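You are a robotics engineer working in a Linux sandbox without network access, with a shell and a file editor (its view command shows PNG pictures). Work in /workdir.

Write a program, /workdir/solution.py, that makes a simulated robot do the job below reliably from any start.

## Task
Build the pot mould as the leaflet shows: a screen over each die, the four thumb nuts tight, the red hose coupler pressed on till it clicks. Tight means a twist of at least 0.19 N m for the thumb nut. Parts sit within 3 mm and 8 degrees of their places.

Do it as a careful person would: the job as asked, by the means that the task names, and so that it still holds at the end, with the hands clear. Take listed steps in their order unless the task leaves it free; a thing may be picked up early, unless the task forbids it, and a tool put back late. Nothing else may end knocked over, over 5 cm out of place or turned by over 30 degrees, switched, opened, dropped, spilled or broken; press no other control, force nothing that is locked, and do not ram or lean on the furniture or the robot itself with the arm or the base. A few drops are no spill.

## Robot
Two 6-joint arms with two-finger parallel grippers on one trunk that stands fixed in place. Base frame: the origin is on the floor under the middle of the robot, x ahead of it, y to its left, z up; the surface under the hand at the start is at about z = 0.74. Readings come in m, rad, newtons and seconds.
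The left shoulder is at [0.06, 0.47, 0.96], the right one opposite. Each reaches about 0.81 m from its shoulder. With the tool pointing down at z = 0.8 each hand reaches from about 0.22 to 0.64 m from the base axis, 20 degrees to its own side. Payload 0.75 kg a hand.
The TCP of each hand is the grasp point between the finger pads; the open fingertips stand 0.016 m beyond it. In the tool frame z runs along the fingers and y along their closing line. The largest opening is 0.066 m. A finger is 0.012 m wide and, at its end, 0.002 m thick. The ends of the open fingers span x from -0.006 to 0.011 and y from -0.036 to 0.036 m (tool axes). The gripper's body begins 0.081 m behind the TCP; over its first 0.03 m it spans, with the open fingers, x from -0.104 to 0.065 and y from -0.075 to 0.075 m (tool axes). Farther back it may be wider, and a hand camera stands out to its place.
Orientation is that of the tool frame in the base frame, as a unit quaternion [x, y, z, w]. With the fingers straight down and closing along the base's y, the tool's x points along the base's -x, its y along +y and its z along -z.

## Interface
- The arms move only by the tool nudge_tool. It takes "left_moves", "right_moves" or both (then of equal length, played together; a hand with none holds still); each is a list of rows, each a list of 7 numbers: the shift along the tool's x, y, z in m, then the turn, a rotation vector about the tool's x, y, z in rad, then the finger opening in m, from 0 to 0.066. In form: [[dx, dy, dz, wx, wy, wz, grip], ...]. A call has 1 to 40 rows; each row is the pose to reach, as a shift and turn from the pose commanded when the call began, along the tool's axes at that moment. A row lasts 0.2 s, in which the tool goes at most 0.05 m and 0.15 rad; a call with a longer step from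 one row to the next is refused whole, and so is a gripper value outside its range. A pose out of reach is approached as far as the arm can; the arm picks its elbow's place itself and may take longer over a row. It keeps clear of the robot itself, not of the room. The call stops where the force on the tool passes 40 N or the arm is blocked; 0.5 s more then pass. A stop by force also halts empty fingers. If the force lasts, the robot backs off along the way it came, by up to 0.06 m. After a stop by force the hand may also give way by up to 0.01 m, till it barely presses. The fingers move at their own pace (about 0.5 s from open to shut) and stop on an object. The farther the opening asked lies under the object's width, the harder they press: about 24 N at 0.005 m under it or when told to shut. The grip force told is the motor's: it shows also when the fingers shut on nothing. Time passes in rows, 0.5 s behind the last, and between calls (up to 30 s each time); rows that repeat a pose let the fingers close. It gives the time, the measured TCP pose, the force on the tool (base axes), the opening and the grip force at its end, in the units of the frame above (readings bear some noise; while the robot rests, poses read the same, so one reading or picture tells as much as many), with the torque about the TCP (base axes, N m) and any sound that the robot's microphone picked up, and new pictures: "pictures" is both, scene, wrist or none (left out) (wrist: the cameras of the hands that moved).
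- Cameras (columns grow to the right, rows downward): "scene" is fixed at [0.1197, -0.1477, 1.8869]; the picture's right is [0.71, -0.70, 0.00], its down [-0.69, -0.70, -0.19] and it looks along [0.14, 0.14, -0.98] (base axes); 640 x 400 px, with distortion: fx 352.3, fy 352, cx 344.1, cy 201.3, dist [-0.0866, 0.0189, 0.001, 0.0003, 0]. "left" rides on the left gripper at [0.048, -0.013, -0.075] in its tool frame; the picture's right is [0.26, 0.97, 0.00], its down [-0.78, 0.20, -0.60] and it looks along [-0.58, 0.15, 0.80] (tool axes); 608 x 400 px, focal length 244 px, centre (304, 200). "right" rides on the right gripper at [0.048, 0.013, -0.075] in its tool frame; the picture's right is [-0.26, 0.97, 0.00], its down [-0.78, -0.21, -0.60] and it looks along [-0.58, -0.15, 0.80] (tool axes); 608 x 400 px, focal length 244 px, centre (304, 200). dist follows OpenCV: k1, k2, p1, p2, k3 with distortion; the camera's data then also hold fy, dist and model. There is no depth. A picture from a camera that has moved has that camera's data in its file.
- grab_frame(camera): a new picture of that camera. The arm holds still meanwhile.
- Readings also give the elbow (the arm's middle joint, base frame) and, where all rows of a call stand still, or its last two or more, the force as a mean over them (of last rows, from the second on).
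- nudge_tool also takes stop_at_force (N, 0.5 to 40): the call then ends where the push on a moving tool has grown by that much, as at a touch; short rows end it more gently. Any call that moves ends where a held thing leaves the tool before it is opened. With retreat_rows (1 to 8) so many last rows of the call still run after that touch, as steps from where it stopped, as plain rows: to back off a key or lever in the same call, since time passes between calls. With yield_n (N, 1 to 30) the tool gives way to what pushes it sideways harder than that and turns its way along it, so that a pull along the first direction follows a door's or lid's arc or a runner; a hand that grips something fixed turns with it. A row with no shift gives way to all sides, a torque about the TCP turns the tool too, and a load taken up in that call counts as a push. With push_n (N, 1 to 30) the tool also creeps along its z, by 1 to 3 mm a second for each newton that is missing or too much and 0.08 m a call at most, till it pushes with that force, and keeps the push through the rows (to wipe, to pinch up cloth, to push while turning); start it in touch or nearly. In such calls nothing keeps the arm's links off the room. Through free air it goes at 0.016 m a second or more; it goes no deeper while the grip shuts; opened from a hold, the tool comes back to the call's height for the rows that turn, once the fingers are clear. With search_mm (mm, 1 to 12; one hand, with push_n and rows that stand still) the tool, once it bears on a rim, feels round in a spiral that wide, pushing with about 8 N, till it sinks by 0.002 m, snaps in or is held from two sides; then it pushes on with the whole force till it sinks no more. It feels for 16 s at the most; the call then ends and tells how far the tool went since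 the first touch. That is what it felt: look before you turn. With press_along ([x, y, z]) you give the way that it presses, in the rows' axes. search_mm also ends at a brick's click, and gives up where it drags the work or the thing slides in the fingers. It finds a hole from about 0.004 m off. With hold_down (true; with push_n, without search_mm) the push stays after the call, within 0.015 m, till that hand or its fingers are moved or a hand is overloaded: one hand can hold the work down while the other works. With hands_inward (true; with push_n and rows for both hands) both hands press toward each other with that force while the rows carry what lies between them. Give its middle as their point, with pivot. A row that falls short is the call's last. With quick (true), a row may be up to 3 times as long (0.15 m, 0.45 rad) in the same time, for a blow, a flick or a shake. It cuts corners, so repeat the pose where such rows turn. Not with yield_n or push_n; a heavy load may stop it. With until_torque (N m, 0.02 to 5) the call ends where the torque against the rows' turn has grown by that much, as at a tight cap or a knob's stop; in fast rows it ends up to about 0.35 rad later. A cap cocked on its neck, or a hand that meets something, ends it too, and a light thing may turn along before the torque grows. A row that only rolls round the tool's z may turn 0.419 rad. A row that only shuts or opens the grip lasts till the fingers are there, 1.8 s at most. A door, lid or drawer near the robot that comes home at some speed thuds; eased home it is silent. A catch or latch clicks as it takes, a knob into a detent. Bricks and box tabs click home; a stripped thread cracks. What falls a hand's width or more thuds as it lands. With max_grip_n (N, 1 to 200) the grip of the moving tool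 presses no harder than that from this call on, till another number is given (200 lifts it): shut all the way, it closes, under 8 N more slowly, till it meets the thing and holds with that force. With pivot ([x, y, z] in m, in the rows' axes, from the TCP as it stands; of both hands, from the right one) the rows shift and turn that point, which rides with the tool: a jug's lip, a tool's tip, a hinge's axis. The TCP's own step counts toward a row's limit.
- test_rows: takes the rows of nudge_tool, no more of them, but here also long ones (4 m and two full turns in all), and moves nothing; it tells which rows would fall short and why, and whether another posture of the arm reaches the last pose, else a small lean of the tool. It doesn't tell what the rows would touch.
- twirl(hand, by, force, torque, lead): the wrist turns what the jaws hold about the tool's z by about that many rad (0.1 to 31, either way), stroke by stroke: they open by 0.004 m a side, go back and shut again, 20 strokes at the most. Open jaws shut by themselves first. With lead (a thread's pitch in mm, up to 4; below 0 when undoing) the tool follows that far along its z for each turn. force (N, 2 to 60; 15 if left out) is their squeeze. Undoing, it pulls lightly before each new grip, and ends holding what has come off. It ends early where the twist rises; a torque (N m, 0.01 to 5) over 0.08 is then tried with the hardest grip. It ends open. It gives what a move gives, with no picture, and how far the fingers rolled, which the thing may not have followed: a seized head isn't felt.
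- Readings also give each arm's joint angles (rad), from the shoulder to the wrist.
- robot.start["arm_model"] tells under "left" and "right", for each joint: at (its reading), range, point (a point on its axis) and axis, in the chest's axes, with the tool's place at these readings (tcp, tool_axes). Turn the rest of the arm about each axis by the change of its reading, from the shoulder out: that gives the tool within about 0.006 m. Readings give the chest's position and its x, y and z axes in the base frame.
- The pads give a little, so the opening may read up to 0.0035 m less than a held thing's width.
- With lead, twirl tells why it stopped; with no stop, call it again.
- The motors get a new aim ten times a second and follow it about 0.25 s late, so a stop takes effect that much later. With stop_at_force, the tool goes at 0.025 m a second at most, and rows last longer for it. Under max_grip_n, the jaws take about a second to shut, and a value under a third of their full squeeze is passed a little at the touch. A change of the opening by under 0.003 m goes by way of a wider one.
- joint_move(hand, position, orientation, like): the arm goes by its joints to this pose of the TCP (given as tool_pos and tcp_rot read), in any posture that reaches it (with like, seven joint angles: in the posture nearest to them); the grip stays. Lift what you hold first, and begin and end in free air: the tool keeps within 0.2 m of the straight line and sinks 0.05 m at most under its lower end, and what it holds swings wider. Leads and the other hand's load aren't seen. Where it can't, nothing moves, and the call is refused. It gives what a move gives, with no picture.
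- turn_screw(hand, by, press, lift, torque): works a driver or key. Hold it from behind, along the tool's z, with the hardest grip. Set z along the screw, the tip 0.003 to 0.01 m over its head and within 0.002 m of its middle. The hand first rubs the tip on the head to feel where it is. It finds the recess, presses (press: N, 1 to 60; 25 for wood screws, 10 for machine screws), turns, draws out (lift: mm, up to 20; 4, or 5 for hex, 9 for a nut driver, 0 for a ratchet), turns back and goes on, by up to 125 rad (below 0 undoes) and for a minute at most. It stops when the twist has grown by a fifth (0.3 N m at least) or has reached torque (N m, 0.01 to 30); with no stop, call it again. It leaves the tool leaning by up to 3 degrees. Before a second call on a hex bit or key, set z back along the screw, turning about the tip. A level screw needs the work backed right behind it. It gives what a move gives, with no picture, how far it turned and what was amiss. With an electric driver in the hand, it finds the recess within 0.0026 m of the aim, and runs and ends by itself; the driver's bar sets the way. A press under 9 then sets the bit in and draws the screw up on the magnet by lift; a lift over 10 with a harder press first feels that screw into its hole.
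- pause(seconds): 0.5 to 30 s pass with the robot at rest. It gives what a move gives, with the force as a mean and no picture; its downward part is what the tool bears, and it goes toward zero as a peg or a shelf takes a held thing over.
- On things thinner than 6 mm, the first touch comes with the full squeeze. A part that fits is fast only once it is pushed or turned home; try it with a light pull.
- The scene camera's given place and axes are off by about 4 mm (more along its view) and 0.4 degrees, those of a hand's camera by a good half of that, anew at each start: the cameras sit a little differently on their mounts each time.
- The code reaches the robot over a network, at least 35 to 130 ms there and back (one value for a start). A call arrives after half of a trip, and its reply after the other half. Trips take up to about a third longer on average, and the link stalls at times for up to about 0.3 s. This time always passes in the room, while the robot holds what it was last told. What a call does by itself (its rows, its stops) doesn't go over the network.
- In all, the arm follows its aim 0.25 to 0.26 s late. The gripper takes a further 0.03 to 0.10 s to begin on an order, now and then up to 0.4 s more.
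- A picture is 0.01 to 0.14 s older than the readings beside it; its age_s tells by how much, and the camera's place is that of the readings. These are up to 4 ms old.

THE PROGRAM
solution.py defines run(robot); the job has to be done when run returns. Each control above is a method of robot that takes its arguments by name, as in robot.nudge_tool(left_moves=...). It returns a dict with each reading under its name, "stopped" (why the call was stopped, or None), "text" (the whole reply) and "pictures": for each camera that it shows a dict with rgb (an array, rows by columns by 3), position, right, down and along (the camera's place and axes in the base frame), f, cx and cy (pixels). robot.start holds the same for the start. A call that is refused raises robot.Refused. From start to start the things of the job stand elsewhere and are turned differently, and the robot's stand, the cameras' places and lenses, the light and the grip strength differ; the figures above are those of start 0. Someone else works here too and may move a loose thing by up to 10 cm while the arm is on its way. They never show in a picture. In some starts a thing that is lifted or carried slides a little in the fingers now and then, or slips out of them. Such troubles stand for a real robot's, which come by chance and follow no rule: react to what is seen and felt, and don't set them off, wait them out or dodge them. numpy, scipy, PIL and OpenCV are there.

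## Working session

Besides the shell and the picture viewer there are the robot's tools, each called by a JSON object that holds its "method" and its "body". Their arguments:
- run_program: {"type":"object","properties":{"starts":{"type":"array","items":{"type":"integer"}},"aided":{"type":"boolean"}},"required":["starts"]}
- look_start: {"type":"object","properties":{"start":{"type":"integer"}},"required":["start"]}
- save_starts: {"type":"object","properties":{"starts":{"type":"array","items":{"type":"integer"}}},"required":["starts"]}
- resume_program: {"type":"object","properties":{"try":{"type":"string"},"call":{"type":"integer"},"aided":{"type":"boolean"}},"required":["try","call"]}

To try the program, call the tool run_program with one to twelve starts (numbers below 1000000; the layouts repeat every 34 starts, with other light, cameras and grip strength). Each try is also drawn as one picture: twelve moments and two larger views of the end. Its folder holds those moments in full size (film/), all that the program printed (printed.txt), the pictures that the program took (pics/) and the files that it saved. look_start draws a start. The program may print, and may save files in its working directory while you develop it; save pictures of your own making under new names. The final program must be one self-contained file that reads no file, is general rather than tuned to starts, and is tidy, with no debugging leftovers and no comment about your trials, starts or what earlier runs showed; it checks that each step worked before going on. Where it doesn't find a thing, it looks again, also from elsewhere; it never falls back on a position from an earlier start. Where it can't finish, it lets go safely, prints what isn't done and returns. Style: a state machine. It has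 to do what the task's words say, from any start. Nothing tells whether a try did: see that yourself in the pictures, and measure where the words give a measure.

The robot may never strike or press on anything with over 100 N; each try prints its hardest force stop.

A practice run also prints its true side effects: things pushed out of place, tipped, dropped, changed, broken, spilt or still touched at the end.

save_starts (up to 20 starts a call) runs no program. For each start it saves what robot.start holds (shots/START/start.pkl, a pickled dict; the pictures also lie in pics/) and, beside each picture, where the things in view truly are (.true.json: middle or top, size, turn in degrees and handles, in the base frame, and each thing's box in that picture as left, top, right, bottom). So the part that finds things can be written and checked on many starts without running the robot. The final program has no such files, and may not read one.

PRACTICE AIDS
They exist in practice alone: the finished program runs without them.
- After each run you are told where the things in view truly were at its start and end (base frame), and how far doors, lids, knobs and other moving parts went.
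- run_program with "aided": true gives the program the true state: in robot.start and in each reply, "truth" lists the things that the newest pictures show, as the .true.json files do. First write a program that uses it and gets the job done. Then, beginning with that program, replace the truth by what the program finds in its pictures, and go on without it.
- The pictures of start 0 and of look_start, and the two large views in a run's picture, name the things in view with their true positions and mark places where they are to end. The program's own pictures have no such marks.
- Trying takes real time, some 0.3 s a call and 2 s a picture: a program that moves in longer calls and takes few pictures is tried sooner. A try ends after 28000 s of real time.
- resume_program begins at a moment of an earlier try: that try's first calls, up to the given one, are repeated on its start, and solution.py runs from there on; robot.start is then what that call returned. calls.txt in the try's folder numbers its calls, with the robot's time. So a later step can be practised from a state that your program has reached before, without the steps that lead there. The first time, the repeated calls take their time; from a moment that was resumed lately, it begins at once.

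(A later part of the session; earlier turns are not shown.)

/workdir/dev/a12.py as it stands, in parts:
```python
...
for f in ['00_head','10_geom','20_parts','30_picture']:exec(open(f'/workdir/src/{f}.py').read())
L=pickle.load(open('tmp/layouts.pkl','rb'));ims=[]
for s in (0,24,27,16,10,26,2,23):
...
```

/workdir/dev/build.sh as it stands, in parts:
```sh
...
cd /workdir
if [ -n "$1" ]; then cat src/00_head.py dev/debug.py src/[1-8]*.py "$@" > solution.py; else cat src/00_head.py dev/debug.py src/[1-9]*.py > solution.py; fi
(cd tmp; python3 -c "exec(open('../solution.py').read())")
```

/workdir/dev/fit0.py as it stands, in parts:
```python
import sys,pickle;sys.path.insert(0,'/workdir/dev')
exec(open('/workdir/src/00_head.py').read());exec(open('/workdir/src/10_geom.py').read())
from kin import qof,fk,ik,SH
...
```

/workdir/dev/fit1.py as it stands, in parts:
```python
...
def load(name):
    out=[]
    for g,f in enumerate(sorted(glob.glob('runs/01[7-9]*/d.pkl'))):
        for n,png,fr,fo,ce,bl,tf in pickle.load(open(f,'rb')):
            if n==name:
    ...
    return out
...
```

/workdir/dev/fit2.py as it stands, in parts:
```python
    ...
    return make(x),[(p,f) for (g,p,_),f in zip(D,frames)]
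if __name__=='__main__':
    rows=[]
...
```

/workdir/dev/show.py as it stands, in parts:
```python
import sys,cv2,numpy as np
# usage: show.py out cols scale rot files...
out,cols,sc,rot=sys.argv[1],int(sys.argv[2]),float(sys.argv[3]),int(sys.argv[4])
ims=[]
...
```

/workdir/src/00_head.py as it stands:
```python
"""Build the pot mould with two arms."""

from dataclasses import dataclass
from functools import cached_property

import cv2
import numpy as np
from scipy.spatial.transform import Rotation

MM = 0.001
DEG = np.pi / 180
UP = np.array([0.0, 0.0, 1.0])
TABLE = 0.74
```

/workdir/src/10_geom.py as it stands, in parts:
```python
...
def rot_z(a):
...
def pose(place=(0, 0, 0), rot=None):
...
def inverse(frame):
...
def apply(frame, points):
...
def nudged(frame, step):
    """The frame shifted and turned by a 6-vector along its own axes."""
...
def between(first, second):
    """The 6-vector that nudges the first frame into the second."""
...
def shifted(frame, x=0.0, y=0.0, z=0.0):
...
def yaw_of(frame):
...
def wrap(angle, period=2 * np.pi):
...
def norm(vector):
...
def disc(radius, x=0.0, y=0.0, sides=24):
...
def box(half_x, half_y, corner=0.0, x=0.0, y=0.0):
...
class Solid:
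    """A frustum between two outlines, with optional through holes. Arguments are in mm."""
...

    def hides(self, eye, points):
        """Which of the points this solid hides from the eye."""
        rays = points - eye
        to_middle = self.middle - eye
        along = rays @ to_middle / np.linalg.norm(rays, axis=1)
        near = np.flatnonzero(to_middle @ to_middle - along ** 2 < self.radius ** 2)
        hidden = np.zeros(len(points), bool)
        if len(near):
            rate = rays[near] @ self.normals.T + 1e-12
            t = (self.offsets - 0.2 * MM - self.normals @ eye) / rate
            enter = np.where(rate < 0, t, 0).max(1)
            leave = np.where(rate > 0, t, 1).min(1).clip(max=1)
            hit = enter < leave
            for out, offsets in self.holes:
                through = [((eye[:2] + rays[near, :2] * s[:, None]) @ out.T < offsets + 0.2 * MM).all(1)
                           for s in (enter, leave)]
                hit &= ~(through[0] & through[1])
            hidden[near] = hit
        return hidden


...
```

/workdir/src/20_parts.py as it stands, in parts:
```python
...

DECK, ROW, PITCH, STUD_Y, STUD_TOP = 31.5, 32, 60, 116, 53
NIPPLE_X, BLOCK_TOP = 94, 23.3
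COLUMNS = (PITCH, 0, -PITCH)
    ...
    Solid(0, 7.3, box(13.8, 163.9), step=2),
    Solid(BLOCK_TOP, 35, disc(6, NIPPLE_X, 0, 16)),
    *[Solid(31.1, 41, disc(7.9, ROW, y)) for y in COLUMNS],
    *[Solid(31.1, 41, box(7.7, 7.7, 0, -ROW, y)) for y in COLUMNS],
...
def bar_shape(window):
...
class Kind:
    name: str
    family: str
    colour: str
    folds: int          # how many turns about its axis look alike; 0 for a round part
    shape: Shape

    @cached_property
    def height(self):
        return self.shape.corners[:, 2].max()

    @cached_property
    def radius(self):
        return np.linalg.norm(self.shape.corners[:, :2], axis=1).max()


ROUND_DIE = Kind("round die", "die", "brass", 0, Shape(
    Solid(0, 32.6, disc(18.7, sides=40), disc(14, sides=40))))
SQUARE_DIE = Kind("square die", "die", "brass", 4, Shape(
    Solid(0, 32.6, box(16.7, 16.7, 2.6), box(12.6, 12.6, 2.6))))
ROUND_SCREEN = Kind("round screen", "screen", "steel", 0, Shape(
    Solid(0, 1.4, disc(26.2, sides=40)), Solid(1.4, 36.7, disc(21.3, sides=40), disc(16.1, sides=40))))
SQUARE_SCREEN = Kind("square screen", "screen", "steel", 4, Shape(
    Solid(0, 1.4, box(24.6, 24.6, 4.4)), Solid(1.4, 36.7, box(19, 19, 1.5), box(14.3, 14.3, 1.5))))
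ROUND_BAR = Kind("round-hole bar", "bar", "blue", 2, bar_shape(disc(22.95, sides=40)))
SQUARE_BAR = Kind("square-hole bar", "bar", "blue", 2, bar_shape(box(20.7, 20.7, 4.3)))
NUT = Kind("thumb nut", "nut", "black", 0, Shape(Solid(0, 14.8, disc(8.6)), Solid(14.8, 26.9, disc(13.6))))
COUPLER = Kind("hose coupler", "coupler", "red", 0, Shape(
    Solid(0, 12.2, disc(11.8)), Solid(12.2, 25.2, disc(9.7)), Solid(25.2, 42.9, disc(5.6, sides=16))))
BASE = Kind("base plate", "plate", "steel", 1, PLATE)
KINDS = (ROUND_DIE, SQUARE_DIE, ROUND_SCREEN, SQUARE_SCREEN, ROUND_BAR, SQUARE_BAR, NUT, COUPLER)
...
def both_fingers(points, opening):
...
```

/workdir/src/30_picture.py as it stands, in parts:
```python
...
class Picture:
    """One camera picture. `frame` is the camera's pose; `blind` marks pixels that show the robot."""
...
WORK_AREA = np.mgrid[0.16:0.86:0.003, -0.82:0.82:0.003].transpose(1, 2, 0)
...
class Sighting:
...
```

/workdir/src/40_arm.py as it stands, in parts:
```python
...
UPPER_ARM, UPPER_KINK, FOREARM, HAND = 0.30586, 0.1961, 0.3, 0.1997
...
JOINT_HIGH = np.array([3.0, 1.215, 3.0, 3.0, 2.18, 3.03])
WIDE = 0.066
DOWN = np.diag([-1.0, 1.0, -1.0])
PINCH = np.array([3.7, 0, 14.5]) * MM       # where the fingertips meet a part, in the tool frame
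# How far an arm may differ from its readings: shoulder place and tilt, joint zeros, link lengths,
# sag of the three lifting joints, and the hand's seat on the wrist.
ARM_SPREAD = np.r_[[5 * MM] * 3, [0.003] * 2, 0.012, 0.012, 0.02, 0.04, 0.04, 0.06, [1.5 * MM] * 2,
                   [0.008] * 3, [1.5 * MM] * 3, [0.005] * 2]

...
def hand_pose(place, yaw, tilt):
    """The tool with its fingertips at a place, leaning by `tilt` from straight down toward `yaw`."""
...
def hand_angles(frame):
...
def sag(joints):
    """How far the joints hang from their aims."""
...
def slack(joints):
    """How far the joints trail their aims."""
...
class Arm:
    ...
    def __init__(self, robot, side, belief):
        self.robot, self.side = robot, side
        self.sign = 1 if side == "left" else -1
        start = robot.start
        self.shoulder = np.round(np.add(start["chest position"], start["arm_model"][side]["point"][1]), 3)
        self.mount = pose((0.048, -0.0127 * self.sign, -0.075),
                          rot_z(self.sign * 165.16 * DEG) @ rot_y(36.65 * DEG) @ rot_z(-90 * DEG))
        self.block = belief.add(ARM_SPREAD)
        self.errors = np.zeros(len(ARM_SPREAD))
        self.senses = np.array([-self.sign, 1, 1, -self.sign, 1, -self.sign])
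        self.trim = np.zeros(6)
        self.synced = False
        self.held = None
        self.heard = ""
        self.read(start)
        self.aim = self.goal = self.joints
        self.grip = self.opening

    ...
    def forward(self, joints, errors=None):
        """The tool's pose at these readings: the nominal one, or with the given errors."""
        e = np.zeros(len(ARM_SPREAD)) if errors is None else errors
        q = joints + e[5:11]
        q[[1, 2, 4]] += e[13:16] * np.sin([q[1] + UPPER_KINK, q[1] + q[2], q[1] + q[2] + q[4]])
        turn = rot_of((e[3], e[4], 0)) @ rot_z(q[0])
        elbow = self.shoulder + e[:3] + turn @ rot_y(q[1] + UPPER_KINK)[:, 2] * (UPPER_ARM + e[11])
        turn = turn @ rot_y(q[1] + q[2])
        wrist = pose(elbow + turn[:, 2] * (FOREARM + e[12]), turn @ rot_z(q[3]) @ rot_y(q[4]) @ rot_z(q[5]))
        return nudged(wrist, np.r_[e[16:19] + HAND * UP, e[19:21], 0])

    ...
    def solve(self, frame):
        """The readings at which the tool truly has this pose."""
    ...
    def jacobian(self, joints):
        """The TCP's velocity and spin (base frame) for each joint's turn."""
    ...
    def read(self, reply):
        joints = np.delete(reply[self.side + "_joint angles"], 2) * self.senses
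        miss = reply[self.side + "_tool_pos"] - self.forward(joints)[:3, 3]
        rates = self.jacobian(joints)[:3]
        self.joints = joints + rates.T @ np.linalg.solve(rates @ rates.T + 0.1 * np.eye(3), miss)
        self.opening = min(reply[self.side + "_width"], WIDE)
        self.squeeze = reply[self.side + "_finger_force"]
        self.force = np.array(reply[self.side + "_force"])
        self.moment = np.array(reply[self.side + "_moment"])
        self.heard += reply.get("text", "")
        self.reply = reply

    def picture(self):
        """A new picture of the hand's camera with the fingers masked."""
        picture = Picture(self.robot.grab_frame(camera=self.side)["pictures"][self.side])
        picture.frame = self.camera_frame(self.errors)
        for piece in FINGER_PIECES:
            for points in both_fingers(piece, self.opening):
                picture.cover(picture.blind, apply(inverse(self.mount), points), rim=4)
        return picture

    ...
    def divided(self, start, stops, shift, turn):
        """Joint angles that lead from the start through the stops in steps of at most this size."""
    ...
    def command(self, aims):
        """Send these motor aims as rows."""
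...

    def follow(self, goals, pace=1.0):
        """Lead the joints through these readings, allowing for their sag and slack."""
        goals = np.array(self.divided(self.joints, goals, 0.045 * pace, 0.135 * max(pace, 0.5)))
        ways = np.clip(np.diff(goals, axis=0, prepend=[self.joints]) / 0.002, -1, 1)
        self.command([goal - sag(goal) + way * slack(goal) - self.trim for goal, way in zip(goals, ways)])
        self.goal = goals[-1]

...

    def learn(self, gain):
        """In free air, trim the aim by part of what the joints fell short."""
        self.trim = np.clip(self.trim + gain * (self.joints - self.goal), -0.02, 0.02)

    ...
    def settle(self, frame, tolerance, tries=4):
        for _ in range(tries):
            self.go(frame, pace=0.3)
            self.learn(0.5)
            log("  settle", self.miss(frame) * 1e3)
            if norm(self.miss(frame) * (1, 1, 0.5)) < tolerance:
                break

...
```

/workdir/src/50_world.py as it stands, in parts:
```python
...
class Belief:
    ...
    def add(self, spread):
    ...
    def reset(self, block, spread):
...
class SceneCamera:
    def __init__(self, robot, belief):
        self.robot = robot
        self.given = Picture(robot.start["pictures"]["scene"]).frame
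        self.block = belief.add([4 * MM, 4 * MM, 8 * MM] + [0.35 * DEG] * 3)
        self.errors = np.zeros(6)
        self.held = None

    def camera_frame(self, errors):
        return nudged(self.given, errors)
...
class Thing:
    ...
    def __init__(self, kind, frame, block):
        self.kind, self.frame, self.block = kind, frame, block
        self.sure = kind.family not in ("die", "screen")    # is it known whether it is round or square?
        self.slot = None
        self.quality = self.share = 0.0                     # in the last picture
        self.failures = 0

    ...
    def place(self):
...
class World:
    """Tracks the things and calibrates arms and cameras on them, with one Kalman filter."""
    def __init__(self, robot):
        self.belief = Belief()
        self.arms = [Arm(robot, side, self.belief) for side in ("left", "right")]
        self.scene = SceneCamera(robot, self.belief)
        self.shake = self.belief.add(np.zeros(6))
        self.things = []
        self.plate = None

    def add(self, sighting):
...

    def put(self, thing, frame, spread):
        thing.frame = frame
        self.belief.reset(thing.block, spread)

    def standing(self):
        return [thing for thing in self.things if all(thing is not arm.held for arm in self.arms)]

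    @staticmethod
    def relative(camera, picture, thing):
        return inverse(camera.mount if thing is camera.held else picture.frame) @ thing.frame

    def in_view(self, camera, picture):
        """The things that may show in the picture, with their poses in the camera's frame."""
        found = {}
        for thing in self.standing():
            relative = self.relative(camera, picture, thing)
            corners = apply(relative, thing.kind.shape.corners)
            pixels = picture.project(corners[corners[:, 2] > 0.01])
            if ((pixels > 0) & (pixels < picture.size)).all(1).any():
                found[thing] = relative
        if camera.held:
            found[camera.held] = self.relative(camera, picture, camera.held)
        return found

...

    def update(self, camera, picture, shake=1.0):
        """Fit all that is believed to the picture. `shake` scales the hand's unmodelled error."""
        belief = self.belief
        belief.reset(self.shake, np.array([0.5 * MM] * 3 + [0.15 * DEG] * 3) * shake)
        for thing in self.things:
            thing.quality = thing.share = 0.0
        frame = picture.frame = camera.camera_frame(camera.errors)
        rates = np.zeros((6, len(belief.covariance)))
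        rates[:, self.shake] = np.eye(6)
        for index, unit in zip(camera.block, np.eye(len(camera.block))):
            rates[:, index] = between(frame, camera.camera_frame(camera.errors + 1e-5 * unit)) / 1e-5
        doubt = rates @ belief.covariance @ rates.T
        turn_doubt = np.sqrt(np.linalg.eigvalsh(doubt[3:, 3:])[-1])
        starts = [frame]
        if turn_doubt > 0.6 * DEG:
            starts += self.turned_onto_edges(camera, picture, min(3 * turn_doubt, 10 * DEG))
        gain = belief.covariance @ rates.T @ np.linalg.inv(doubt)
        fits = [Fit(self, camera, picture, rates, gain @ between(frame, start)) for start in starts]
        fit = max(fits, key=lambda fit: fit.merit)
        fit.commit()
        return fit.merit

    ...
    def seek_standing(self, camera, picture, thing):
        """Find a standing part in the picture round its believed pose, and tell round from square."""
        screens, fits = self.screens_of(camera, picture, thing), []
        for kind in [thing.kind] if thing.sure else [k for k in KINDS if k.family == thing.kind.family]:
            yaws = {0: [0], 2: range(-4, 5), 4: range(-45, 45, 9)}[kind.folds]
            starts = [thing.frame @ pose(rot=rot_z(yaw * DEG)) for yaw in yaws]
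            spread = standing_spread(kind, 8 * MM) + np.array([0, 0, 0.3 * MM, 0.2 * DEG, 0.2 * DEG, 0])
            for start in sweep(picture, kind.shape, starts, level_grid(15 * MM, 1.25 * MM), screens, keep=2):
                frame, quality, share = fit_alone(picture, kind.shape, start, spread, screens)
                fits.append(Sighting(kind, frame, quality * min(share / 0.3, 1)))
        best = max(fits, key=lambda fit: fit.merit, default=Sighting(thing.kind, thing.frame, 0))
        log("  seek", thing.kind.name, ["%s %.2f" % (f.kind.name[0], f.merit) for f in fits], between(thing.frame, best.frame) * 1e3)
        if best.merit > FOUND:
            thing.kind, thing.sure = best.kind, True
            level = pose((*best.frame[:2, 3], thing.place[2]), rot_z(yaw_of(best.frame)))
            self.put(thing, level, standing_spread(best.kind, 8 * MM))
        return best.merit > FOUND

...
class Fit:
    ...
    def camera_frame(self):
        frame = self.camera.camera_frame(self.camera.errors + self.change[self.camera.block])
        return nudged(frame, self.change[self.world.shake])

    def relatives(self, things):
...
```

```bash
cd /workdir && cp -r src src_old1 && python3 - <<'E'
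import re
def sub(f,a,b,n=1):
    s=open(f).read();assert a in s,(f,a);open(f,'w').write(s.replace(a,b) if n==0 else s.replace(a,b,n))
f='src/00_head.py'
sub(f,"from dataclasses import dataclass\nfrom functools import cached_property\n","from dataclasses import dataclass, replace\nfrom enum import Enum, auto\nfrom functools import cached_property\nfrom itertools import groupby, product\n")
f='src/10_geom.py'
sub(f,'''    def hides(self, eye, points):
        """Which of the points this solid''','''    def gaps(self, points):
        """How far each point lies outside, at least."""
        return (points @ self.normals.T - self.offsets).max(1)

    def hides(self, eye, points):
        """Which of the points this solid''')
sub(f,'''    def hides(self, eye, points):
        return np.any(''','''    def gaps(self, points):
        return np.min([s.gaps(points) for s in self.solids], axis=0)

    def hides(self, eye, points):
        return np.any(''')
f='src/20_parts.py'
sub(f,"31.5, 32, 60, 116, 53\nNIPPLE_X, BLOCK_TOP = 94, 23.3","32, 32, 60, 116, 53\nNIPPLE_X, BLOCK_TOP, NIPPLE_TOP, PEG_TOP = 94, 23.3, 35, 41")
sub(f,"Solid(BLOCK_TOP, 35,","Solid(BLOCK_TOP, NIPPLE_TOP,")
sub(f,"Solid(31.1, 41,","Solid(31.1, PEG_TOP,",0)
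sub(f,"    shape: Shape\n","    shape: Shape\n    weight: float = 0.3\n")
sub(f,"disc(14, sides=40))))","disc(14, sides=40))), 1.6)")
sub(f,"box(12.6, 12.6, 2.6))))","box(12.6, 12.6, 2.6))), 1.6)")
sub(f,"Solid(0, 1.4, disc(26.2, sides=40)), Solid(1.4, 36.7, disc(21.3, sides=40), disc(16.1, sides=40))","Solid(0, 1.9, disc(26.1, sides=40)), Solid(1.9, 36.6, disc(21.4, sides=40), disc(15.9, sides=40))")
sub(f,"Solid(0, 1.4, box(24.6, 24.6, 4.4)), Solid(1.4, 36.7, box(19, 19, 1.5), box(14.3, 14.3, 1.5))","Solid(0, 1.9, box(24.6, 24.6, 4.4)), Solid(1.9, 36.6, box(19.3, 19.3, 1.5), box(14.3, 14.3, 1.5))")
sub(f,"bar_shape(disc(22.95, sides=40)))","bar_shape(disc(22.95, sides=40)), 3.2)")
sub(f,"bar_shape(box(20.7, 20.7, 4.3)))","bar_shape(box(20.7, 20.7, 4.3)), 3.2)")
sub(f,"Solid(0, 14.8, disc(8.6)), Solid(14.8, 26.9, disc(13.6))","Solid(0, 14.7, disc(8.65)), Solid(14.7, 26.8, disc(13.6))")
sub(f,"    Solid(0, 12.2, disc(11.8)), Solid(12.2, 25.2, disc(9.7)), Solid(25.2, 42.9, disc(5.6, sides=16))))","    Solid(0, 12.8, disc(11.9)), Solid(12.8, 26.1, disc(10.2)),\n    Solid(26.1, 44.3, disc(5.8, sides=16), disc(5.3, sides=16), holes=[disc(3.6, sides=16)])))")
open(f,'a').write('''@dataclass(eq=False)
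class Slot:
    """A place for a part, in the plate's frame. A spare one is a free spot on the table."""
    kind: Kind
    frame: np.ndarray
    entry: float = 0.0      # how far above its seat the part can first touch something
    mouth: float = 0.0      # how far above its seat the close fit begins
    spare: bool = False
    filled: bool = False
    failures: int = 0


def leaflet_steps():
    """The slots, grouped and ordered as the leaflet has them."""
    def row(kind, x, ys, seat, entry, mouth):
        return [Slot(kind, pose(np.array([x, y, seat]) * MM), (entry - seat) * MM, (mouth - seat) * MM) for y in ys]
    die_top, screen_top, flange, clamp = DECK + 34, DECK + 37, DECK + 1.5, DECK + 11.5
    return [row(ROUND_DIE, ROW, COLUMNS, DECK, PEG_TOP, PEG_TOP),
            row(SQUARE_DIE, -ROW, COLUMNS, DECK, PEG_TOP, PEG_TOP),
            row(ROUND_SCREEN, ROW, COLUMNS, DECK, die_top, die_top),
            row(SQUARE_SCREEN, -ROW, COLUMNS, DECK, die_top, die_top),
            row(ROUND_BAR, ROW, [0], flange, screen_top, STUD_TOP),
            row(SQUARE_BAR, -ROW, [0], flange, screen_top, STUD_TOP),
            [slot for x in (ROW, -ROW) for slot in row(NUT, x, (STUD_Y, -STUD_Y), clamp, STUD_TOP, STUD_TOP)],
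            row(COUPLER, NIPPLE_X, [0], BLOCK_TOP, NIPPLE_TOP, NIPPLE_TOP)]


''')
f='src/40_arm.py'
sub(f,"WIDE = 0.066\n","STIFFNESS = np.array([240.0, 240, 240, 80, 80, 80])     # N m per rad\nWIDE = 0.066\n")
sub(f,"""# sag of the three lifting joints, and the hand's seat on the wrist.
""","""# sag of the three lifting joints, the hand's seat on the wrist, and a stray that is new in each posture.
STRAY = np.array([0.5 * MM] * 3 + [0.15 * DEG] * 3)
""")
sub(f,"[1.5 * MM] * 3, [0.005] * 2]","[1.5 * MM] * 3, [0.005] * 2, STRAY]")
sub(f,"np.r_[e[16:19] + HAND * UP, e[19:21], 0])","np.r_[e[16:19] + HAND * UP, e[19:21], 0] + e[21:])")
sub(f,'''        self.heard += reply.get("text", "")
        self.reply = reply
''','''        self.heard += str(reply.get("heard", ""))
''')
sub(f,"        self.held = None\n","        self.held = None\n        self.load = 0.0\n")
sub(f,'''        picture = Picture(self.robot.grab_frame(camera=self.side)["pictures"][self.side])
        picture.frame = self.camera_frame(self.errors)
''','''        self.read(self.robot.pause(seconds=0.5))
        picture = Picture(self.robot.grab_frame(camera=self.side)["pictures"][self.side])
        self.errors[-6:] = 0
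        self.belief.reset(self.block[-6:], STRAY)
        picture.frame = self.camera_frame(self.errors)
''')
sub(f,"self.robot, self.side = robot, side","self.robot, self.side, self.belief = robot, side, belief")
s=open(f).read()
a=s.index("    def follow(");b=s.index("    def learn(")
s=s[:a]+'''    def follow(self, goals, pace=1.0, press=0.0):
        """Lead the joints through these readings, allowing for sag, slack and load; press down in N."""
        goals = np.array(self.divided(self.joints, goals, 0.045 * pace, 0.135 * max(pace, 0.5)))
        ways = np.clip(np.diff(goals, axis=0, prepend=[self.joints]) / 0.002, -1, 1)
        self.command([goal - sag(goal) + way * slack(goal) - self.trim
                      + self.jacobian(goal)[2] * (self.load - press) / STIFFNESS for goal, way in zip(goals, ways)])
        self.goal = goals[-1]

    def go(self, *frames, pace=1.0, press=0.0):
        self.follow([self.solve(frame) for frame in frames], pace, press)

    def slide(self, frame, pace):
        """Go to a pose along a straight line."""
        step = between(self.tool, frame)
        shares = np.linspace(0, 1, int(norm(step[:3]) / 0.02) + 2)[1:]
        self.go(*[nudged(self.tool, share * step) for share in shares], pace=pace)

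'''+s[b:]
s=s.replace("self.go(frame, pace=0.3)","self.slide(frame, 0.3)")
open(f,'w').write(s)
f='src/50_world.py'
sub(f,"        self.shake = self.belief.add(np.zeros(6))\n","")
sub(f,'''picture, shake=1.0):
        """Fit all that is believed to the picture. `shake` scales the hand's unmodelled error."""
        belief = self.belief
        belief.reset(self.shake, np.array([0.5 * MM] * 3 + [0.15 * DEG] * 3) * shake)
''','''picture):
        """Fit all that is believed to the picture."""
        belief = self.belief
''')
sub(f,"        rates[:, self.shake] = np.eye(6)\n","")
sub(f,'''        frame = self.camera.camera_frame(self.camera.errors + self.change[self.camera.block])
        return nudged(frame, self.change[self.world.shake])
''','''        return self.camera.camera_frame(self.camera.errors + self.change[self.camera.block])
''')
sub(f,'''        self.sure = kind.family not in ("die", "screen")    # is it known whether it is round or square?
        self.slot = None
        self.quality = self.share = 0.0                     # in the last picture
''','''        self.sure = False                   # has its kind been checked from near by?
        self.slot = None
        self.quality = self.share = 0.0     # in the last picture
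''')
sub(f,"        for kind in [thing.kind] if thing.sure else [k for k in KINDS if k.family == thing.kind.family]:","        for kind in [kind for kind in KINDS if kind.family == thing.kind.family]:")
sub(f,"            thing.kind, thing.sure = best.kind, True\n","            thing.kind, thing.sure = best.kind, norm(thing.place - picture.frame[:3, 3]) < 0.3\n")
sub(f,'''    @staticmethod
    def relative(''','''    def loose(self):
        return [thing for thing in self.standing() if thing is not self.plate and not thing.slot]

    def seat(self, slot):
        return self.plate.frame @ slot.frame

    @staticmethod
    def relative(''')
E
cat > src/60_plan.py <<'E'
# ---------------------------------------------------------------------------------------------
# Planning: which arm takes which part, how, and by which way
# ---------------------------------------------------------------------------------------------

CRUISE = TABLE + 0.095      # clear of everything on the table and on the mould
RELAY_COST = 2.5
LEAFLET = Solid(45, 270, box(100, 330, x=290), box(35, 330, x=355))     # where it may stand, from the plate

# Joint angles that a planned pose keeps within, and the stretch before them over which it grows costly.
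EASY_LOW = np.array([-2.0, -1.5, 0.42, -2.5, 0.28, -2.85])
EASY_HIGH = np.array([2.0, 1.21, 2.8, 2.5, 2.1, 2.85])
EASY_STRETCH = np.array([0.3, 0.14, 0.45, 1.2, 0.35, 1.2])


def lattice(xs, ys, zs):
    return np.array(list(product(xs, ys, zs))) * MM


FINGER_POINTS = np.vstack([lattice(np.linspace(low, high, 3), ys, [z]) for z, low, high, ys in (
    (15.6, -1, 8.6, (0, 2.3)), (9, -3.3, 10, (0.6, 5.1)), (2, -5.8, 11.4, (1.3, 8.1)), (-10, -10, 13.9, (2.5, 13.1)),
    (-23, -14.5, 16.5, (3.7, 18.5)), (-40, -21, 22, (5, 26)), (-59, -28, 25, (7, 34)))])
BODY_POINTS = np.vstack([lattice((-28, 28), range(-75, 76, 15), (-81, -115)),
                         lattice((38, 47, 57, 66), (-26, -17, -9, 0), (-66, -75, -83, -92)),
                         lattice((-105, -82, -60), range(-26, 27, 13), (-100, -145))])


def hand_points(arm, opening):
    """Points on the hand's surface in the tool frame."""
    return np.vstack(both_fingers(FINGER_POINTS, opening) + [BODY_POINTS * (1, arm.sign, 1)])


@dataclass(frozen=True, eq=False)
class Grip:
    tool: np.ndarray        # the tool's pose in the part's frame
    width: float
    cost: float

    @property
    def opening(self):
        return min(self.width + 16 * MM, WIDE)


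def release_opening(kind, width):
    return width + (3.5 if kind.family == "bar" else 10) * MM


def grips(place, width, tilts, cost=0.0, yaw=0):
    return [Grip(hand_pose(np.array(place) * MM, yaw * DEG, tilt * DEG), width * MM, cost + ((tilt - 15) / 35) ** 2)
            for tilt in tilts]


def bar_grips(web):
    """Across the bar, near enough to its middle for it to stay level, or on a web between two windows."""
    across = [grip for back in (0, 15, 28, 38)
              for grip in grips((0, -back, 5), 56.7, (0, 15, 25, 33, 40, 44, 48), (back / 28) ** 3, 90)]
    return across + [grip for y in (PITCH / 2, -PITCH / 2) for grip in grips((0, y, 5.5), web, (15, 30, 38, 45), 1)]


GRIPS = {ROUND_DIE: grips((0, 0, 22), 31.1, (0, 15, 25, 33, 40)),
         SQUARE_DIE: grips((0, 0, 22), 27.9, (0, 15, 25, 33, 40)),
         ROUND_SCREEN: grips((0, 0, 25), 35.5, (0, 15, 25, 33, 40)),
         SQUARE_SCREEN: grips((0, 0, 25), 32, (0, 15, 25, 33, 40)),
         ROUND_BAR: bar_grips(14.1),
         SQUARE_BAR: bar_grips(18.6),
         NUT: grips((0, 0, 19.5), 27.2, (22, 30, 38)),
         COUPLER: grips((0, 0, 20), 20.4, (15, 25, 33, 40, 46)) + grips((0, 0, 37), 11.2, (33, 40, 44, 48), 1)}


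def alike(kind):
    """The turns about its axis that leave a part the same."""
    count = kind.folds or 24
    return [pose(rot=rot_z(2 * np.pi * k / count)) for k in range(count)]


@dataclass
class Plan:
    cost: float = np.inf
    arm: Arm = None
    thing: Thing = None
    grip: Grip = None
    slot: Slot = None


def cheapest(plans):
    return min(plans, key=lambda plan: plan.cost, default=Plan())


class Planner:
    """Makes one decision on the world as it is believed now. `part` is the one to be handled."""

    def __init__(self, world, part=None):
        self.world, self.part = world, part
        self.obstacles = [(thing, inverse(thing.frame)) for thing in world.standing() if thing is not part]
        self.known = {}

    # Poses

    def gap_to_things(self, points):
        points = points[points[:, 2] < CRUISE]
        gap = 0.05
        for thing, back in self.obstacles:
            near = points[np.hypot(*(points - thing.place).T[:2]) < thing.kind.radius + 0.03]
            if len(near):
                gap = min(gap, thing.kind.shape.gaps(apply(back, near)).min())
        return gap

    def gap_to_leaflet(self, points):
        return LEAFLET.gaps(apply(inverse(self.world.plate.frame), points)).min()

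    def crowding(self, arm, tool, opening):
        """The cost of the hand's nearness to things, to the leaflet and, fingertips aside, to the table."""
        local = hand_points(arm, opening)
        points = apply(tool, local)
        gap = min(self.gap_to_things(points), self.gap_to_leaflet(points), points[local[:, 2] < -0.02, 2].min() - TABLE)
        return np.inf if gap < 0.5 * MM else 2.5 * max(1 - gap / (11 * MM), 0) ** 2

    @staticmethod
    def strain(arm, tool):
        """The cost of a pose's nearness to the ends of the arm's range."""
        joints = arm.solve(tool)
        room = np.minimum(joints - EASY_LOW, EASY_HIGH - joints) / EASY_STRETCH
        if room.min() < 0:
            return np.inf
        return 3 * (np.clip(1 - room, 0, 1) ** 2).sum() + 0.03 * (joints[3] ** 2 + joints[5] ** 2)

    def cost(self, arm, tool, opening):
        return self.strain(arm, tool) + self.crowding(arm, tool, opening)

    def stance(self, arm, frame, kind, tool, opening):
        """The best of the like ways to hold a part at `frame`: its cost and the tool in the part's frame."""
        tools = [turn @ tool for turn in alike(kind)]
        best = (np.inf, tool)
        for strain, index in sorted((self.strain(arm, frame @ tool), index) for index, tool in enumerate(tools)):
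            if strain >= best[0]:
                break
            cost = strain + self.crowding(arm, frame @ tools[index], opening)
            if cost < best[0]:
                best = (cost, tools[index])
        return best

    # Ways

    def eased(self, arm, tool):
        """A pose in free air, drawn in or raised until the arm takes it easily and clear of the leaflet."""
        local = hand_points(arm, arm.opening)
        if arm.held:
            local = np.vstack([local, apply(arm.held.frame, arm.held.kind.shape.corners)])
        for _ in range(60):
            joints = arm.solve(tool)
            if joints[2] < 0.6:
                tool = pose(-4 * MM * rot_z(joints[0])[:, 0]) @ tool
            elif self.gap_to_leaflet(apply(tool, local)) < 5 * MM:
                tool = shifted(tool, x=-5 * MM)
            elif joints[4] < 0.28 or abs(joints[3]) > 2.5:
                tool = shifted(tool, z=8 * MM)
            else:
                break
        return tool

    def aloft(self, arm, tool):
        """The pose raised until the fingers and what they hold are at cruising height."""
        local = apply(arm.held.frame, arm.held.kind.shape.corners) if arm.held else PINCH[None]
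        return self.eased(arm, shifted(tool, z=max(CRUISE - apply(tool, local)[:, 2].min(), 0)))

    def route(self, arm, goal):
        """Poses that swing the hand to the goal, changing its heading, reach, height, yaw and tilt evenly."""
        def polar(tool):
            wrist = apply(tool, -HAND * UP)
            (yaw, tilt), heading = hand_angles(tool), arm.heading(wrist)
            return np.array([heading, norm((wrist - arm.shoulder)[:2]), apply(tool, PINCH)[2], wrap(yaw - heading), tilt])
        start, end = polar(arm.tool), polar(goal)
        count = int((abs(end - start) / (0.15, 0.08, 0.08, 0.26, 0.13)).max()) + 2
        tools = []
        for heading, reach, height, turn, tilt in np.linspace(start, end, count)[1:-1]:
            tool = hand_pose((0, 0, height), heading + turn, tilt)
            shift = arm.shoulder + rot_z(heading)[:, 0] * reach - apply(tool, -HAND * UP)
            tools.append(self.eased(arm, shifted(tool, *shift[:2])))
        return tools + [goal]

    def stroke(self, arm, place, tilt, opening):
        """The longest run of falling yaws over which the hand can turn about a place at this tilt."""
        yaws = arm.heading(place) + np.arange(112, -113, -8) * DEG
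        runs = groupby(yaws, lambda yaw: self.cost(arm, hand_pose(place, yaw, tilt), opening) < 2.2)
        return max((list(run) for easy, run in runs if easy), key=len, default=[])

    # Plans

    def setting_cost(self, arm, grip, slot):
        if (arm, grip, slot) not in self.known:
            opening = release_opening(slot.kind, grip.width)
            self.known[arm, grip, slot] = self.stance(arm, self.world.seat(slot), slot.kind, grip.tool, opening)[0]
        return self.known[arm, grip, slot]

    def takings(self, frame, kind, arms):
        """All ways to take up a part that stands at `frame`, as plans without a slot."""
        plans = []
        for arm, grip in product(arms, GRIPS[kind]):
            if norm((frame[:3, 3] - arm.shoulder)[:2]) < 0.85:
                cost, tool = self.stance(arm, frame, kind, grip.tool, grip.opening)
                if cost < np.inf:
                    plans.append(Plan(cost + grip.cost, arm, self.part, replace(grip, tool=tool)))
        return sorted(plans, key=lambda plan: plan.cost)

    def direct(self, takings, slot):
        best = Plan()
        for plan in takings:
            if plan.cost < best.cost:
                cost = plan.cost + self.setting_cost(plan.arm, plan.grip, slot)
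                best = cheapest([best, replace(plan, cost=cost, slot=slot)])
        return best

    def spare_slots(self, kind, arms, near, most):
        """Free spots on the table, those first that suit these arms and lie near a place."""
        def awkwardness(spot):
            return max(abs(norm((spot - arm.shoulder)[:2]) - 0.45) for arm in arms) + 0.2 * norm(spot - near)
        foot = kind.shape.solids[0].samples[::4, :3]
        slots, taken = [], []
        for spot in sorted(self.world.table, key=awkwardness):
            if len(slots) < most and all(norm(spot - other) > 0.03 for other in taken):
                for yaw in {0: [0], 2: [0, 45, 90, 135], 4: [0, 45]}[kind.folds]:
                    frame = pose(spot, rot_z(yaw * DEG))
                    if self.gap_to_things(apply(frame, foot)) > 22 * MM and self.world.bears(apply(frame, foot)):
                        slots.append(Slot(kind, inverse(self.world.plate.frame) @ frame, spare=True))
                        taken.append(spot)
        return slots

    def plan(self, slot):
        """How to get the part to the slot: at once, or first to a spot where it can be taken anew."""
        part, arms = self.part, self.world.arms
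        takings = self.takings(part.frame, slot.kind, arms)
        best = self.direct(takings, slot)
        for first, second in product(arms, arms):
            own = [plan for plan in takings if plan.arm is first]
            if not own or own[0].cost + RELAY_COST >= best.cost:
                continue
            least = min(grip.cost + self.setting_cost(second, grip, slot) for grip in GRIPS[slot.kind])
            if own[0].cost + RELAY_COST + least >= best.cost:
                continue
            for spare in self.spare_slots(slot.kind, (first, second), part.place, 8):
                leg = self.direct(own, spare)
                if leg.cost + RELAY_COST + least < best.cost:
                    rest = self.direct(self.takings(self.world.seat(spare), slot.kind, [second]), slot)
                    best = cheapest([best, replace(leg, cost=leg.cost + RELAY_COST + rest.cost)])
        return best


E
python3 - <<'E'
def sub(f,a,b,n=1):
    s=open(f).read();assert a in s,(f,a);open(f,'w').write(s.replace(a,b) if n==0 else s.replace(a,b,n))
f='/workdir/src/50_world.py'
sub(f,'''    @staticmethod
    def relative(''','''    def mark_table(self):
        """Take the area that the things span as known to be table."""
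        feet = np.vstack([apply(thing.frame, thing.kind.shape.corners)[:, :2] for thing in self.standing()])
        self.rim = cv2.convexHull(np.float32(feet))
        spots = np.insert(WORK_AREA[::5, ::5].reshape(-1, 2), 2, TABLE, axis=1)
        self.table = [spot for spot in spots if self.bears([spot])]

    def bears(self, points):
        return all(cv2.pointPolygonTest(self.rim, (float(x), float(y)), False) > 0 for x, y, _ in points)

    @staticmethod
    def relative(''')
sub(f,"        self.plate = None\n","        self.plate = self.rim = self.table = self.picture = None\n")
E
cat > dev/t_plan.py <<'E'
import pickle,sys,time,glob,os
os.chdir('/workdir/tmp')
for f in ['../src/00_head.py','../dev/debug.py']+sorted(glob.glob('../src/[1-8]*.py')):exec(open(f).read())
L=pickle.load(open('layouts.pkl','rb'))
class R:pass
def world(n):
    r=R();r.start=pickle.load(open(f'../shots/{n}/start.pkl','rb'));w=World(r)
    w.plate=w.add(Sighting(BASE,L[n][0],1))
    for name,x,y,yaw in L[n][1]:
        k=[k for k in KINDS if k.name==name.replace(' clamp','').replace('red ','')]
        if k:w.add(Sighting(k[0],pose((x,y,TABLE),rot_z((yaw+90)*DEG)),1))
        else:print('?',name)
    w.mark_table();return w
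if __name__=='__main__':
  for n in map(int,sys.argv[1:]):
    w=world(n);out=[];t0=time.time()
    for step in leaflet_steps():
        while step:
            slot=max(step,key=lambda s:min(norm(w.seat(s)[:3,3]-a.shoulder) for a in w.arms))
            c=[t for t in w.loose() if t.kind is slot.kind]
            if not c:
                t=w.add(Sighting(slot.kind,pose(),1));s=Planner(w,t).spare_slots(slot.kind,w.arms,w.plate.place,1);t.frame=w.seat(s[0]);c=[t];out.append('?')
            p=cheapest(Planner(w,t).plan(slot) for t in c)
            if p.arm is None:out.append('%s:NONE'%slot.kind.name);t=c[0];p.slot=slot;p.thing=t
            else:
                pi=apply(p.grip.tool,PINCH)*1e3
                if p.cost>1.5:out.append('%s%s:%s%.1f/t%.0f%s'%('RELAY-' if p.slot.spare else '',slot.kind.name[0]+slot.kind.family,p.arm.side[0],p.cost,hand_angles(p.grip.tool)[1]/DEG,'/o%.0f/w%.0f'%(abs(pi[1]),p.grip.width*1e3) if slot.kind.family in('bar','coupler') else ''))
            p.thing.frame=w.seat(p.slot)
            if not p.slot.spare:p.thing.slot=slot;step.remove(slot)
    print(n,w.plate.place[:2],'%.0fs'%(time.time()-t0),*out,flush=True)
E
export OMP_NUM_THREADS=1; (timeout 550 python3 dev/t_plan.py $(seq 0 16) > tmp/p1.txt 2>&1 & timeout 550 python3 dev/t_plan.py $(seq 17 33) > tmp/p2.txt 2>&1; wait); cat tmp/p1.txt tmp/p2.txt
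```

```text
0 [0.43 0.03] 3s rscreen:r3.2/t33 sscreen:r3.3/t25 sbar:r4.1/t-0/o28/w57
1 [ 0.49 -0.03] 6s RELAY-rdie:l2.5/t15 square die:NONE rbar:l8.4/t25/o38/w57 sbar:r3.0/t-0/o15/w57 ?
2 [0.5  0.08] 5s RELAY-rscreen:r2.8/t15 rscreen:l4.0/t40 sscreen:r2.6/t40 RELAY-sscreen:r3.0/t-0 rbar:l1.5/t25/o15/w57 RELAY-sbar:r4.9/t15/o0/w57 sbar:l2.2/t-0/o0/w57 ?
3 [0.48 0.02] 6s rscreen:r3.0/t40 sscreen:r2.3/t33 rbar:l2.9/t15/o15/w57 RELAY-sbar:r5.5/t15/o0/w57 sbar:l2.9/t-0/o15/w57 ?
4 [ 0.5  -0.06] 5s rdie:l2.4/t40 RELAY-rdie:l2.9/t-0 sdie:r1.6/t40 round-hole bar:NONE sbar:r3.3/t-0/o28/w57
5 [0.49 0.03] 8s RELAY-rscreen:r2.8/t15 RELAY-sscreen:r3.1/t-0 rbar:l3.2/t15/o15/w57 RELAY-sbar:r5.2/t15/o0/w57 sbar:l2.7/t-0/o15/w57 tnut:r2.1/t38 RELAY-hcoupler:r3.3/t15/o0/w20
6 [ 0.49 -0.07] 5s RELAY-rdie:l2.5/t15 RELAY-sdie:l2.7/t15 RELAY-rbar:l3.9/t15/o0/w57 sbar:r2.2/t-0/o0/w57 thumb nut:NONE ?
7 [ 0.44 -0.02] 3s rdie:l1.8/t33 sdie:r3.3/t40 rscreen:r1.6/t-0 sscreen:r2.0/t-0 sbar:r2.3/t-0/o0/w57
8 [ 0.49 -0.08] 5s rdie:l2.5/t40 RELAY-rdie:l2.7/t-0 RELAY-sdie:l3.5/t33 RELAY-rbar:l4.1/t25/o0/w57 sbar:r2.2/t-0/o0/w57 tnut:r1.9/t30 ?
9 [ 0.5  -0.02] 5s RELAY-rdie:l2.7/t-0 sdie:l2.3/t40 sscreen:r2.4/t33 sscreen:r2.6/t33 RELAY-rbar:l4.3/t15/o0/w57 rbar:r1.8/t33/o0/w57 sbar:r4.4/t-0/o28/w57 tnut:r2.3/t38 thumb nut:NONE ? hcoupler:r1.7/t40/o0/w11
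10 [0.54 0.03] 5s rscreen:r1.9/t40 round screen:NONE RELAY-sscreen:r2.9/t15 rbar:l9.9/t25/o38/w57 square-hole bar:NONE hcoupler:l2.4/t44/o0/w11
11 [ 0.5  -0.02] 5s RELAY-rdie:l2.6/t15 sscreen:r1.7/t33 rbar:l6.7/t25/o38/w57 sbar:r4.7/t-0/o28/w57 hcoupler:r2.5/t40/o0/w11
12 [ 0.51 -0.02] 7s RELAY-rdie:l2.7/t15 RELAY-sdie:l3.1/t-0 rscreen:r2.3/t40 RELAY-rbar:l5.3/t15/o0/w57 rbar:r2.7/t33/o0/w57 sbar:r5.5/t-0/o38/w57 RELAY-tnut:l3.6/t22 ? hcoupler:r1.8/t40/o0/w11
13 [0.5  0.08] 6s RELAY-rscreen:r2.9/t15 RELAY-rscreen:r6.8/t40 sscreen:r2.7/t40 RELAY-sscreen:r3.0/t-0 RELAY-rbar:l4.0/t-0/o0/w57 RELAY-sbar:r8.0/t30/o30/w19 sbar:l4.1/t-0/o28/w57 thumb nut:NONE ?
14 [ 0.48 -0.03] 6s RELAY-rdie:l2.7/t-0 sdie:l2.2/t40 rscreen:r1.6/t33 rbar:l6.6/t25/o38/w57 sbar:r2.5/t-0/o15/w57
15 [ 0.45 -0.06] 5s RELAY-rdie:l2.8/t-0 sdie:l2.5/t40 rscreen:r1.7/t-0 sscreen:r1.7/t33 rbar:l5.7/t25/o38/w57 sbar:r2.2/t-0/o0/w57 tnut:r2.0/t30 ?
16 [0.55 0.02] 10s RELAY-sdie:l2.9/t-0 RELAY-rscreen:r2.9/t15 RELAY-sscreen:r3.0/t15 round-hole bar:NONE square-hole bar:NONE RELAY-tnut:l2.7/t22 RELAY-hcoupler:r7.9/t40/o0/w20 hcoupler:l3.7/t48/o0/w11
17 [0.5  0.09] 8s RELAY-rscreen:r2.8/t15 RELAY-rscreen:r2.8/t15 sscreen:r2.7/t40 RELAY-sscreen:r3.0/t15 rbar:l1.8/t15/o0/w57 square-hole bar:NONE RELAY-hcoupler:r6.4/t44/o0/w11
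18 [0.55 0.03] 10s RELAY-rdie:l2.9/t15 RELAY-sdie:l2.7/t15 rscreen:r2.1/t40 RELAY-rscreen:r2.9/t15 RELAY-sscreen:r3.0/t-0 round-hole bar:NONE square-hole bar:NONE RELAY-tnut:l2.8/t22 thumb nut:NONE ? hcoupler:l4.0/t48/o0/w11
19 [0.49 0.09] 9s RELAY-rscreen:r2.9/t15 RELAY-rscreen:r3.6/t-0 sscreen:r2.5/t40 RELAY-sscreen:r3.0/t-0 RELAY-sbar:r5.9/t15/o0/w57 sbar:l3.3/t-0/o28/w57 RELAY-tnut:r5.6/t30 RELAY-hcoupler:r2.7/t15/o0/w20
20 [0.55 0.03] 13s rdie:l2.1/t40 square die:NONE RELAY-rscreen:r3.1/t15 RELAY-rscreen:r2.9/t15 RELAY-sscreen:r3.1/t15 RELAY-sscreen:r3.0/t15 round-hole bar:NONE square-hole bar:NONE RELAY-tnut:l2.7/t22 ? RELAY-hcoupler:r5.3/t15/o0/w20 hcoupler:l2.8/t44/o0/w11
21 [ 0.49 -0.02] 8s RELAY-rdie:l2.8/t-0 sdie:l1.7/t40 ? RELAY-rbar:l4.0/t15/o0/w57 RELAY-sbar:r7.0/t15/o30/w19 sbar:r3.5/t-0/o28/w57 RELAY-tnut:l2.7/t22 ?
22 [0.49 0.07] 4s square die:NONE RELAY-rscreen:r2.9/t15 RELAY-sscreen:r3.0/t-0 square-hole bar:NONE ?
23 [ 0.54 -0.07] 7s RELAY-rdie:l2.7/t15 round die:NONE RELAY-sdie:l2.5/t15 RELAY-sdie:l2.6/t15 round-hole bar:NONE sbar:r3.5/t-0/o28/w57 tnut:r3.6/t30 hcoupler:r1.8/t33/o0/w20
24 [ 0.49 -0.16] 7s RELAY-rdie:l2.6/t15 RELAY-rdie:l3.0/t33 RELAY-sdie:l2.7/t15 RELAY-rbar:l4.3/t15/o0/w57 rbar:r1.7/t33/o0/w57 sbar:r2.2/t-0/o0/w57
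25 [ 0.45 -0.02] 7s rdie:l2.4/t33 RELAY-rbar:l4.2/t-0/o0/w57 RELAY-sbar:r6.3/t30/o30/w19 sbar:r2.3/t-0/o15/w57 thumb nut:NONE
26 [ 0.49 -0.12] 8s RELAY-rdie:l2.6/t15 RELAY-rdie:l2.7/t-0 RELAY-sdie:l2.7/t15 RELAY-sdie:l2.7/t-0 RELAY-rbar:l9.5/t15/o0/w57 RELAY-rbar:r6.3/t40/o15/w57 RELAY-sbar:r4.9/t15/o15/w57 sbar:r2.2/t-0/o0/w57
27 [0.49 0.18] 9s RELAY-rscreen:r2.8/t15 RELAY-rscreen:r4.4/t40 RELAY-sscreen:r2.9/t15 RELAY-sscreen:r3.1/t-0 square-hole bar:NONE
28 [0.5  0.08] 7s RELAY-rscreen:r2.8/t15 RELAY-rscreen:r2.8/t15 RELAY-sscreen:r3.0/t-0 RELAY-sscreen:r3.0/t-0 rbar:l1.6/t15/o0/w57 RELAY-sbar:r4.7/t15/o0/w57 sbar:l2.2/t-0/o0/w57 ?
29 [0.5  0.19] 7s RELAY-rscreen:r2.8/t15 RELAY-sscreen:r3.0/t-0 RELAY-sscreen:r3.2/t33 RELAY-sbar:r4.8/t25/o0/w57 sbar:l2.2/t-0/o0/w57 tnut:l1.7/t22 RELAY-tnut:r3.4/t22 ?
30 [ 0.49 -0.02] 7s rdie:l1.7/t40 RELAY-sdie:l3.0/t-0 square screen:NONE RELAY-rbar:l8.7/t15/o30/w14 rbar:l5.0/t33/o0/w57 sbar:r3.5/t-0/o28/w57 ?
31 [0.49 0.07] 5s RELAY-rscreen:r2.8/t15 sscreen:l1.6/t40 RELAY-sscreen:r3.1/t-0 square-hole bar:NONE ?
32 [ 0.48 -0.03] 7s RELAY-rdie:l2.6/t15 RELAY-sdie:l2.7/t-0 rscreen:r2.2/t33 round screen:NONE RELAY-rbar:l4.8/t15/o0/w57 rbar:r2.2/t15/o15/w57 sbar:r2.6/t-0/o15/w57 RELAY-tnut:l3.8/t22 ?
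33 [ 0.49 -0.02] 9s RELAY-rdie:l2.7/t-0 sdie:l2.1/t33 RELAY-rbar:l8.9/t-0/o0/w57 rbar:l6.2/t33/o0/w57 sbar:r3.4/t-0/o28/w57 ?
```

```bash
cd /workdir && cat > dev/t_p2.py <<'E'
import sys;sys.path.insert(0,'/workdir/dev')
from t_plan import *
for n in range(34):
    w=world(n)
    for t in w.loose():
        d=[norm((t.place-a.shoulder)[:2]) for a in w.arms];a=w.arms[np.argmin(d)]
        if min(d)>.6 or min(d)<.27 or t.kind.family=='nut':
            P=Planner(w,t);T=P.takings(t.frame,t.kind,w.arms)
            if not T or T[0].cost>3:
                nb=min((o for o in w.things if o is not t),key=lambda o:o.kind.shape.gaps(apply(inverse(o.frame),t.place[None]+[0,0,.005]))[0])
                print(n,t.kind.name,t.place[:2],'rel',(t.place-w.plate.place)[:2],'d %.3f'%min(d),'yaw-heading %.0f'%(wrap(yaw_of(t.frame)-a.heading(t.place),2*np.pi/(t.kind.folds or 1))/DEG),'%.1f'%T[0].cost if T else None,nb.kind.name,'%.0f'%(nb.kind.shape.gaps(apply(inverse(nb.frame),t.place[None]+[0,0,.005]))[0]*1e3))
E
OMP_NUM_THREADS=1 python3 dev/t_p2.py; python3 - <<'E'
import pickle
s=pickle.load(open('/workdir/shots/0/start.pkl','rb'))
print(s['arm_model']['left']['range'])
E
```

```text
1 square die [0.63 0.02] rel [0.14 0.05] d 0.727 yaw-heading -9 None base plate 29
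2 round screen [0.66 0.07] rel [ 0.16 -0.01] d 0.723 yaw-heading -159 3.6 base plate 51
6 thumb nut [0.62 0.01] rel [0.12 0.08] d 0.723 yaw-heading -98 None base plate 45
7 square die [ 0.6  -0.01] rel [0.16 0.  ] d 0.711 yaw-heading 14 3.1 base plate 52
9 thumb nut [0.7  0.16] rel [0.2  0.18] d 0.711 yaw-heading 87 None thumb nut 93
13 round screen [ 0.62 -0.01] rel [ 0.12 -0.09] d 0.724 yaw-heading -160 3.9 base plate 53
17 hose coupler [ 0.65 -0.04] rel [ 0.14 -0.12] d 0.729 yaw-heading 54 3.5 base plate 77
18 thumb nut [0.69 0.12] rel [0.14 0.09] d 0.724 yaw-heading -24 None base plate 60
20 square die [0.7 0.1] rel [0.15 0.07] d 0.738 yaw-heading 45 None base plate 37
22 square die [0.67 0.23] rel [0.18 0.16] d 0.653 yaw-heading -35 None thumb nut 62
23 round die [0.74 0.23] rel [0.2 0.3] d 0.725 yaw-heading 159 None base plate 163
25 thumb nut [0.63 0.03] rel [0.18 0.05] d 0.719 yaw-heading 136 None base plate 69
30 square screen [ 0.71 -0.28] rel [ 0.22 -0.26] d 0.674 yaw-heading -31 None square-hole bar 47
32 round screen [ 0.76 -0.35] rel [ 0.28 -0.32] d 0.711 yaw-heading 137 None square-hole bar 116
[[-3.05433, 3.05433], [-1.81514, 1.22173], [0.0, 0.0], [0.03491, 3.10669], [-3.05433, 3.05433], [-1.8326, 2.19911], [-3.05433, 3.05433]]
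```

```bash
cd /workdir && python3 - <<'E'
import json,glob,collections
c=collections.Counter()
for n in range(34):
    for f in glob.glob(f'shots/{n}/pics/*scene*.true.json'):
        d=json.load(open(f));d=d['things'] if isinstance(d,dict) else d
        c.update(t['name'] for t in d)
print(c)
E
ls shots/9/pics; python3 dev/show.py tmp/m.png 2 1 0 $(for n in 9 22 23 30 32 20; do ls shots/$n/pics/*scene.png; done) && echo ok
```

```text
Counter({'round die': 102, 'square die': 102, 'square screen': 102, 'round screen': 101, 'thumb nut': 69, 'round-hole clamp bar': 34, 'square-hole clamp bar': 34})
000_left.json
000_left.png
000_left.true.json
000_right.json
000_right.png
000_right.true.json
000_scene.json
000_scene.png
000_scene.true.json
ok
```

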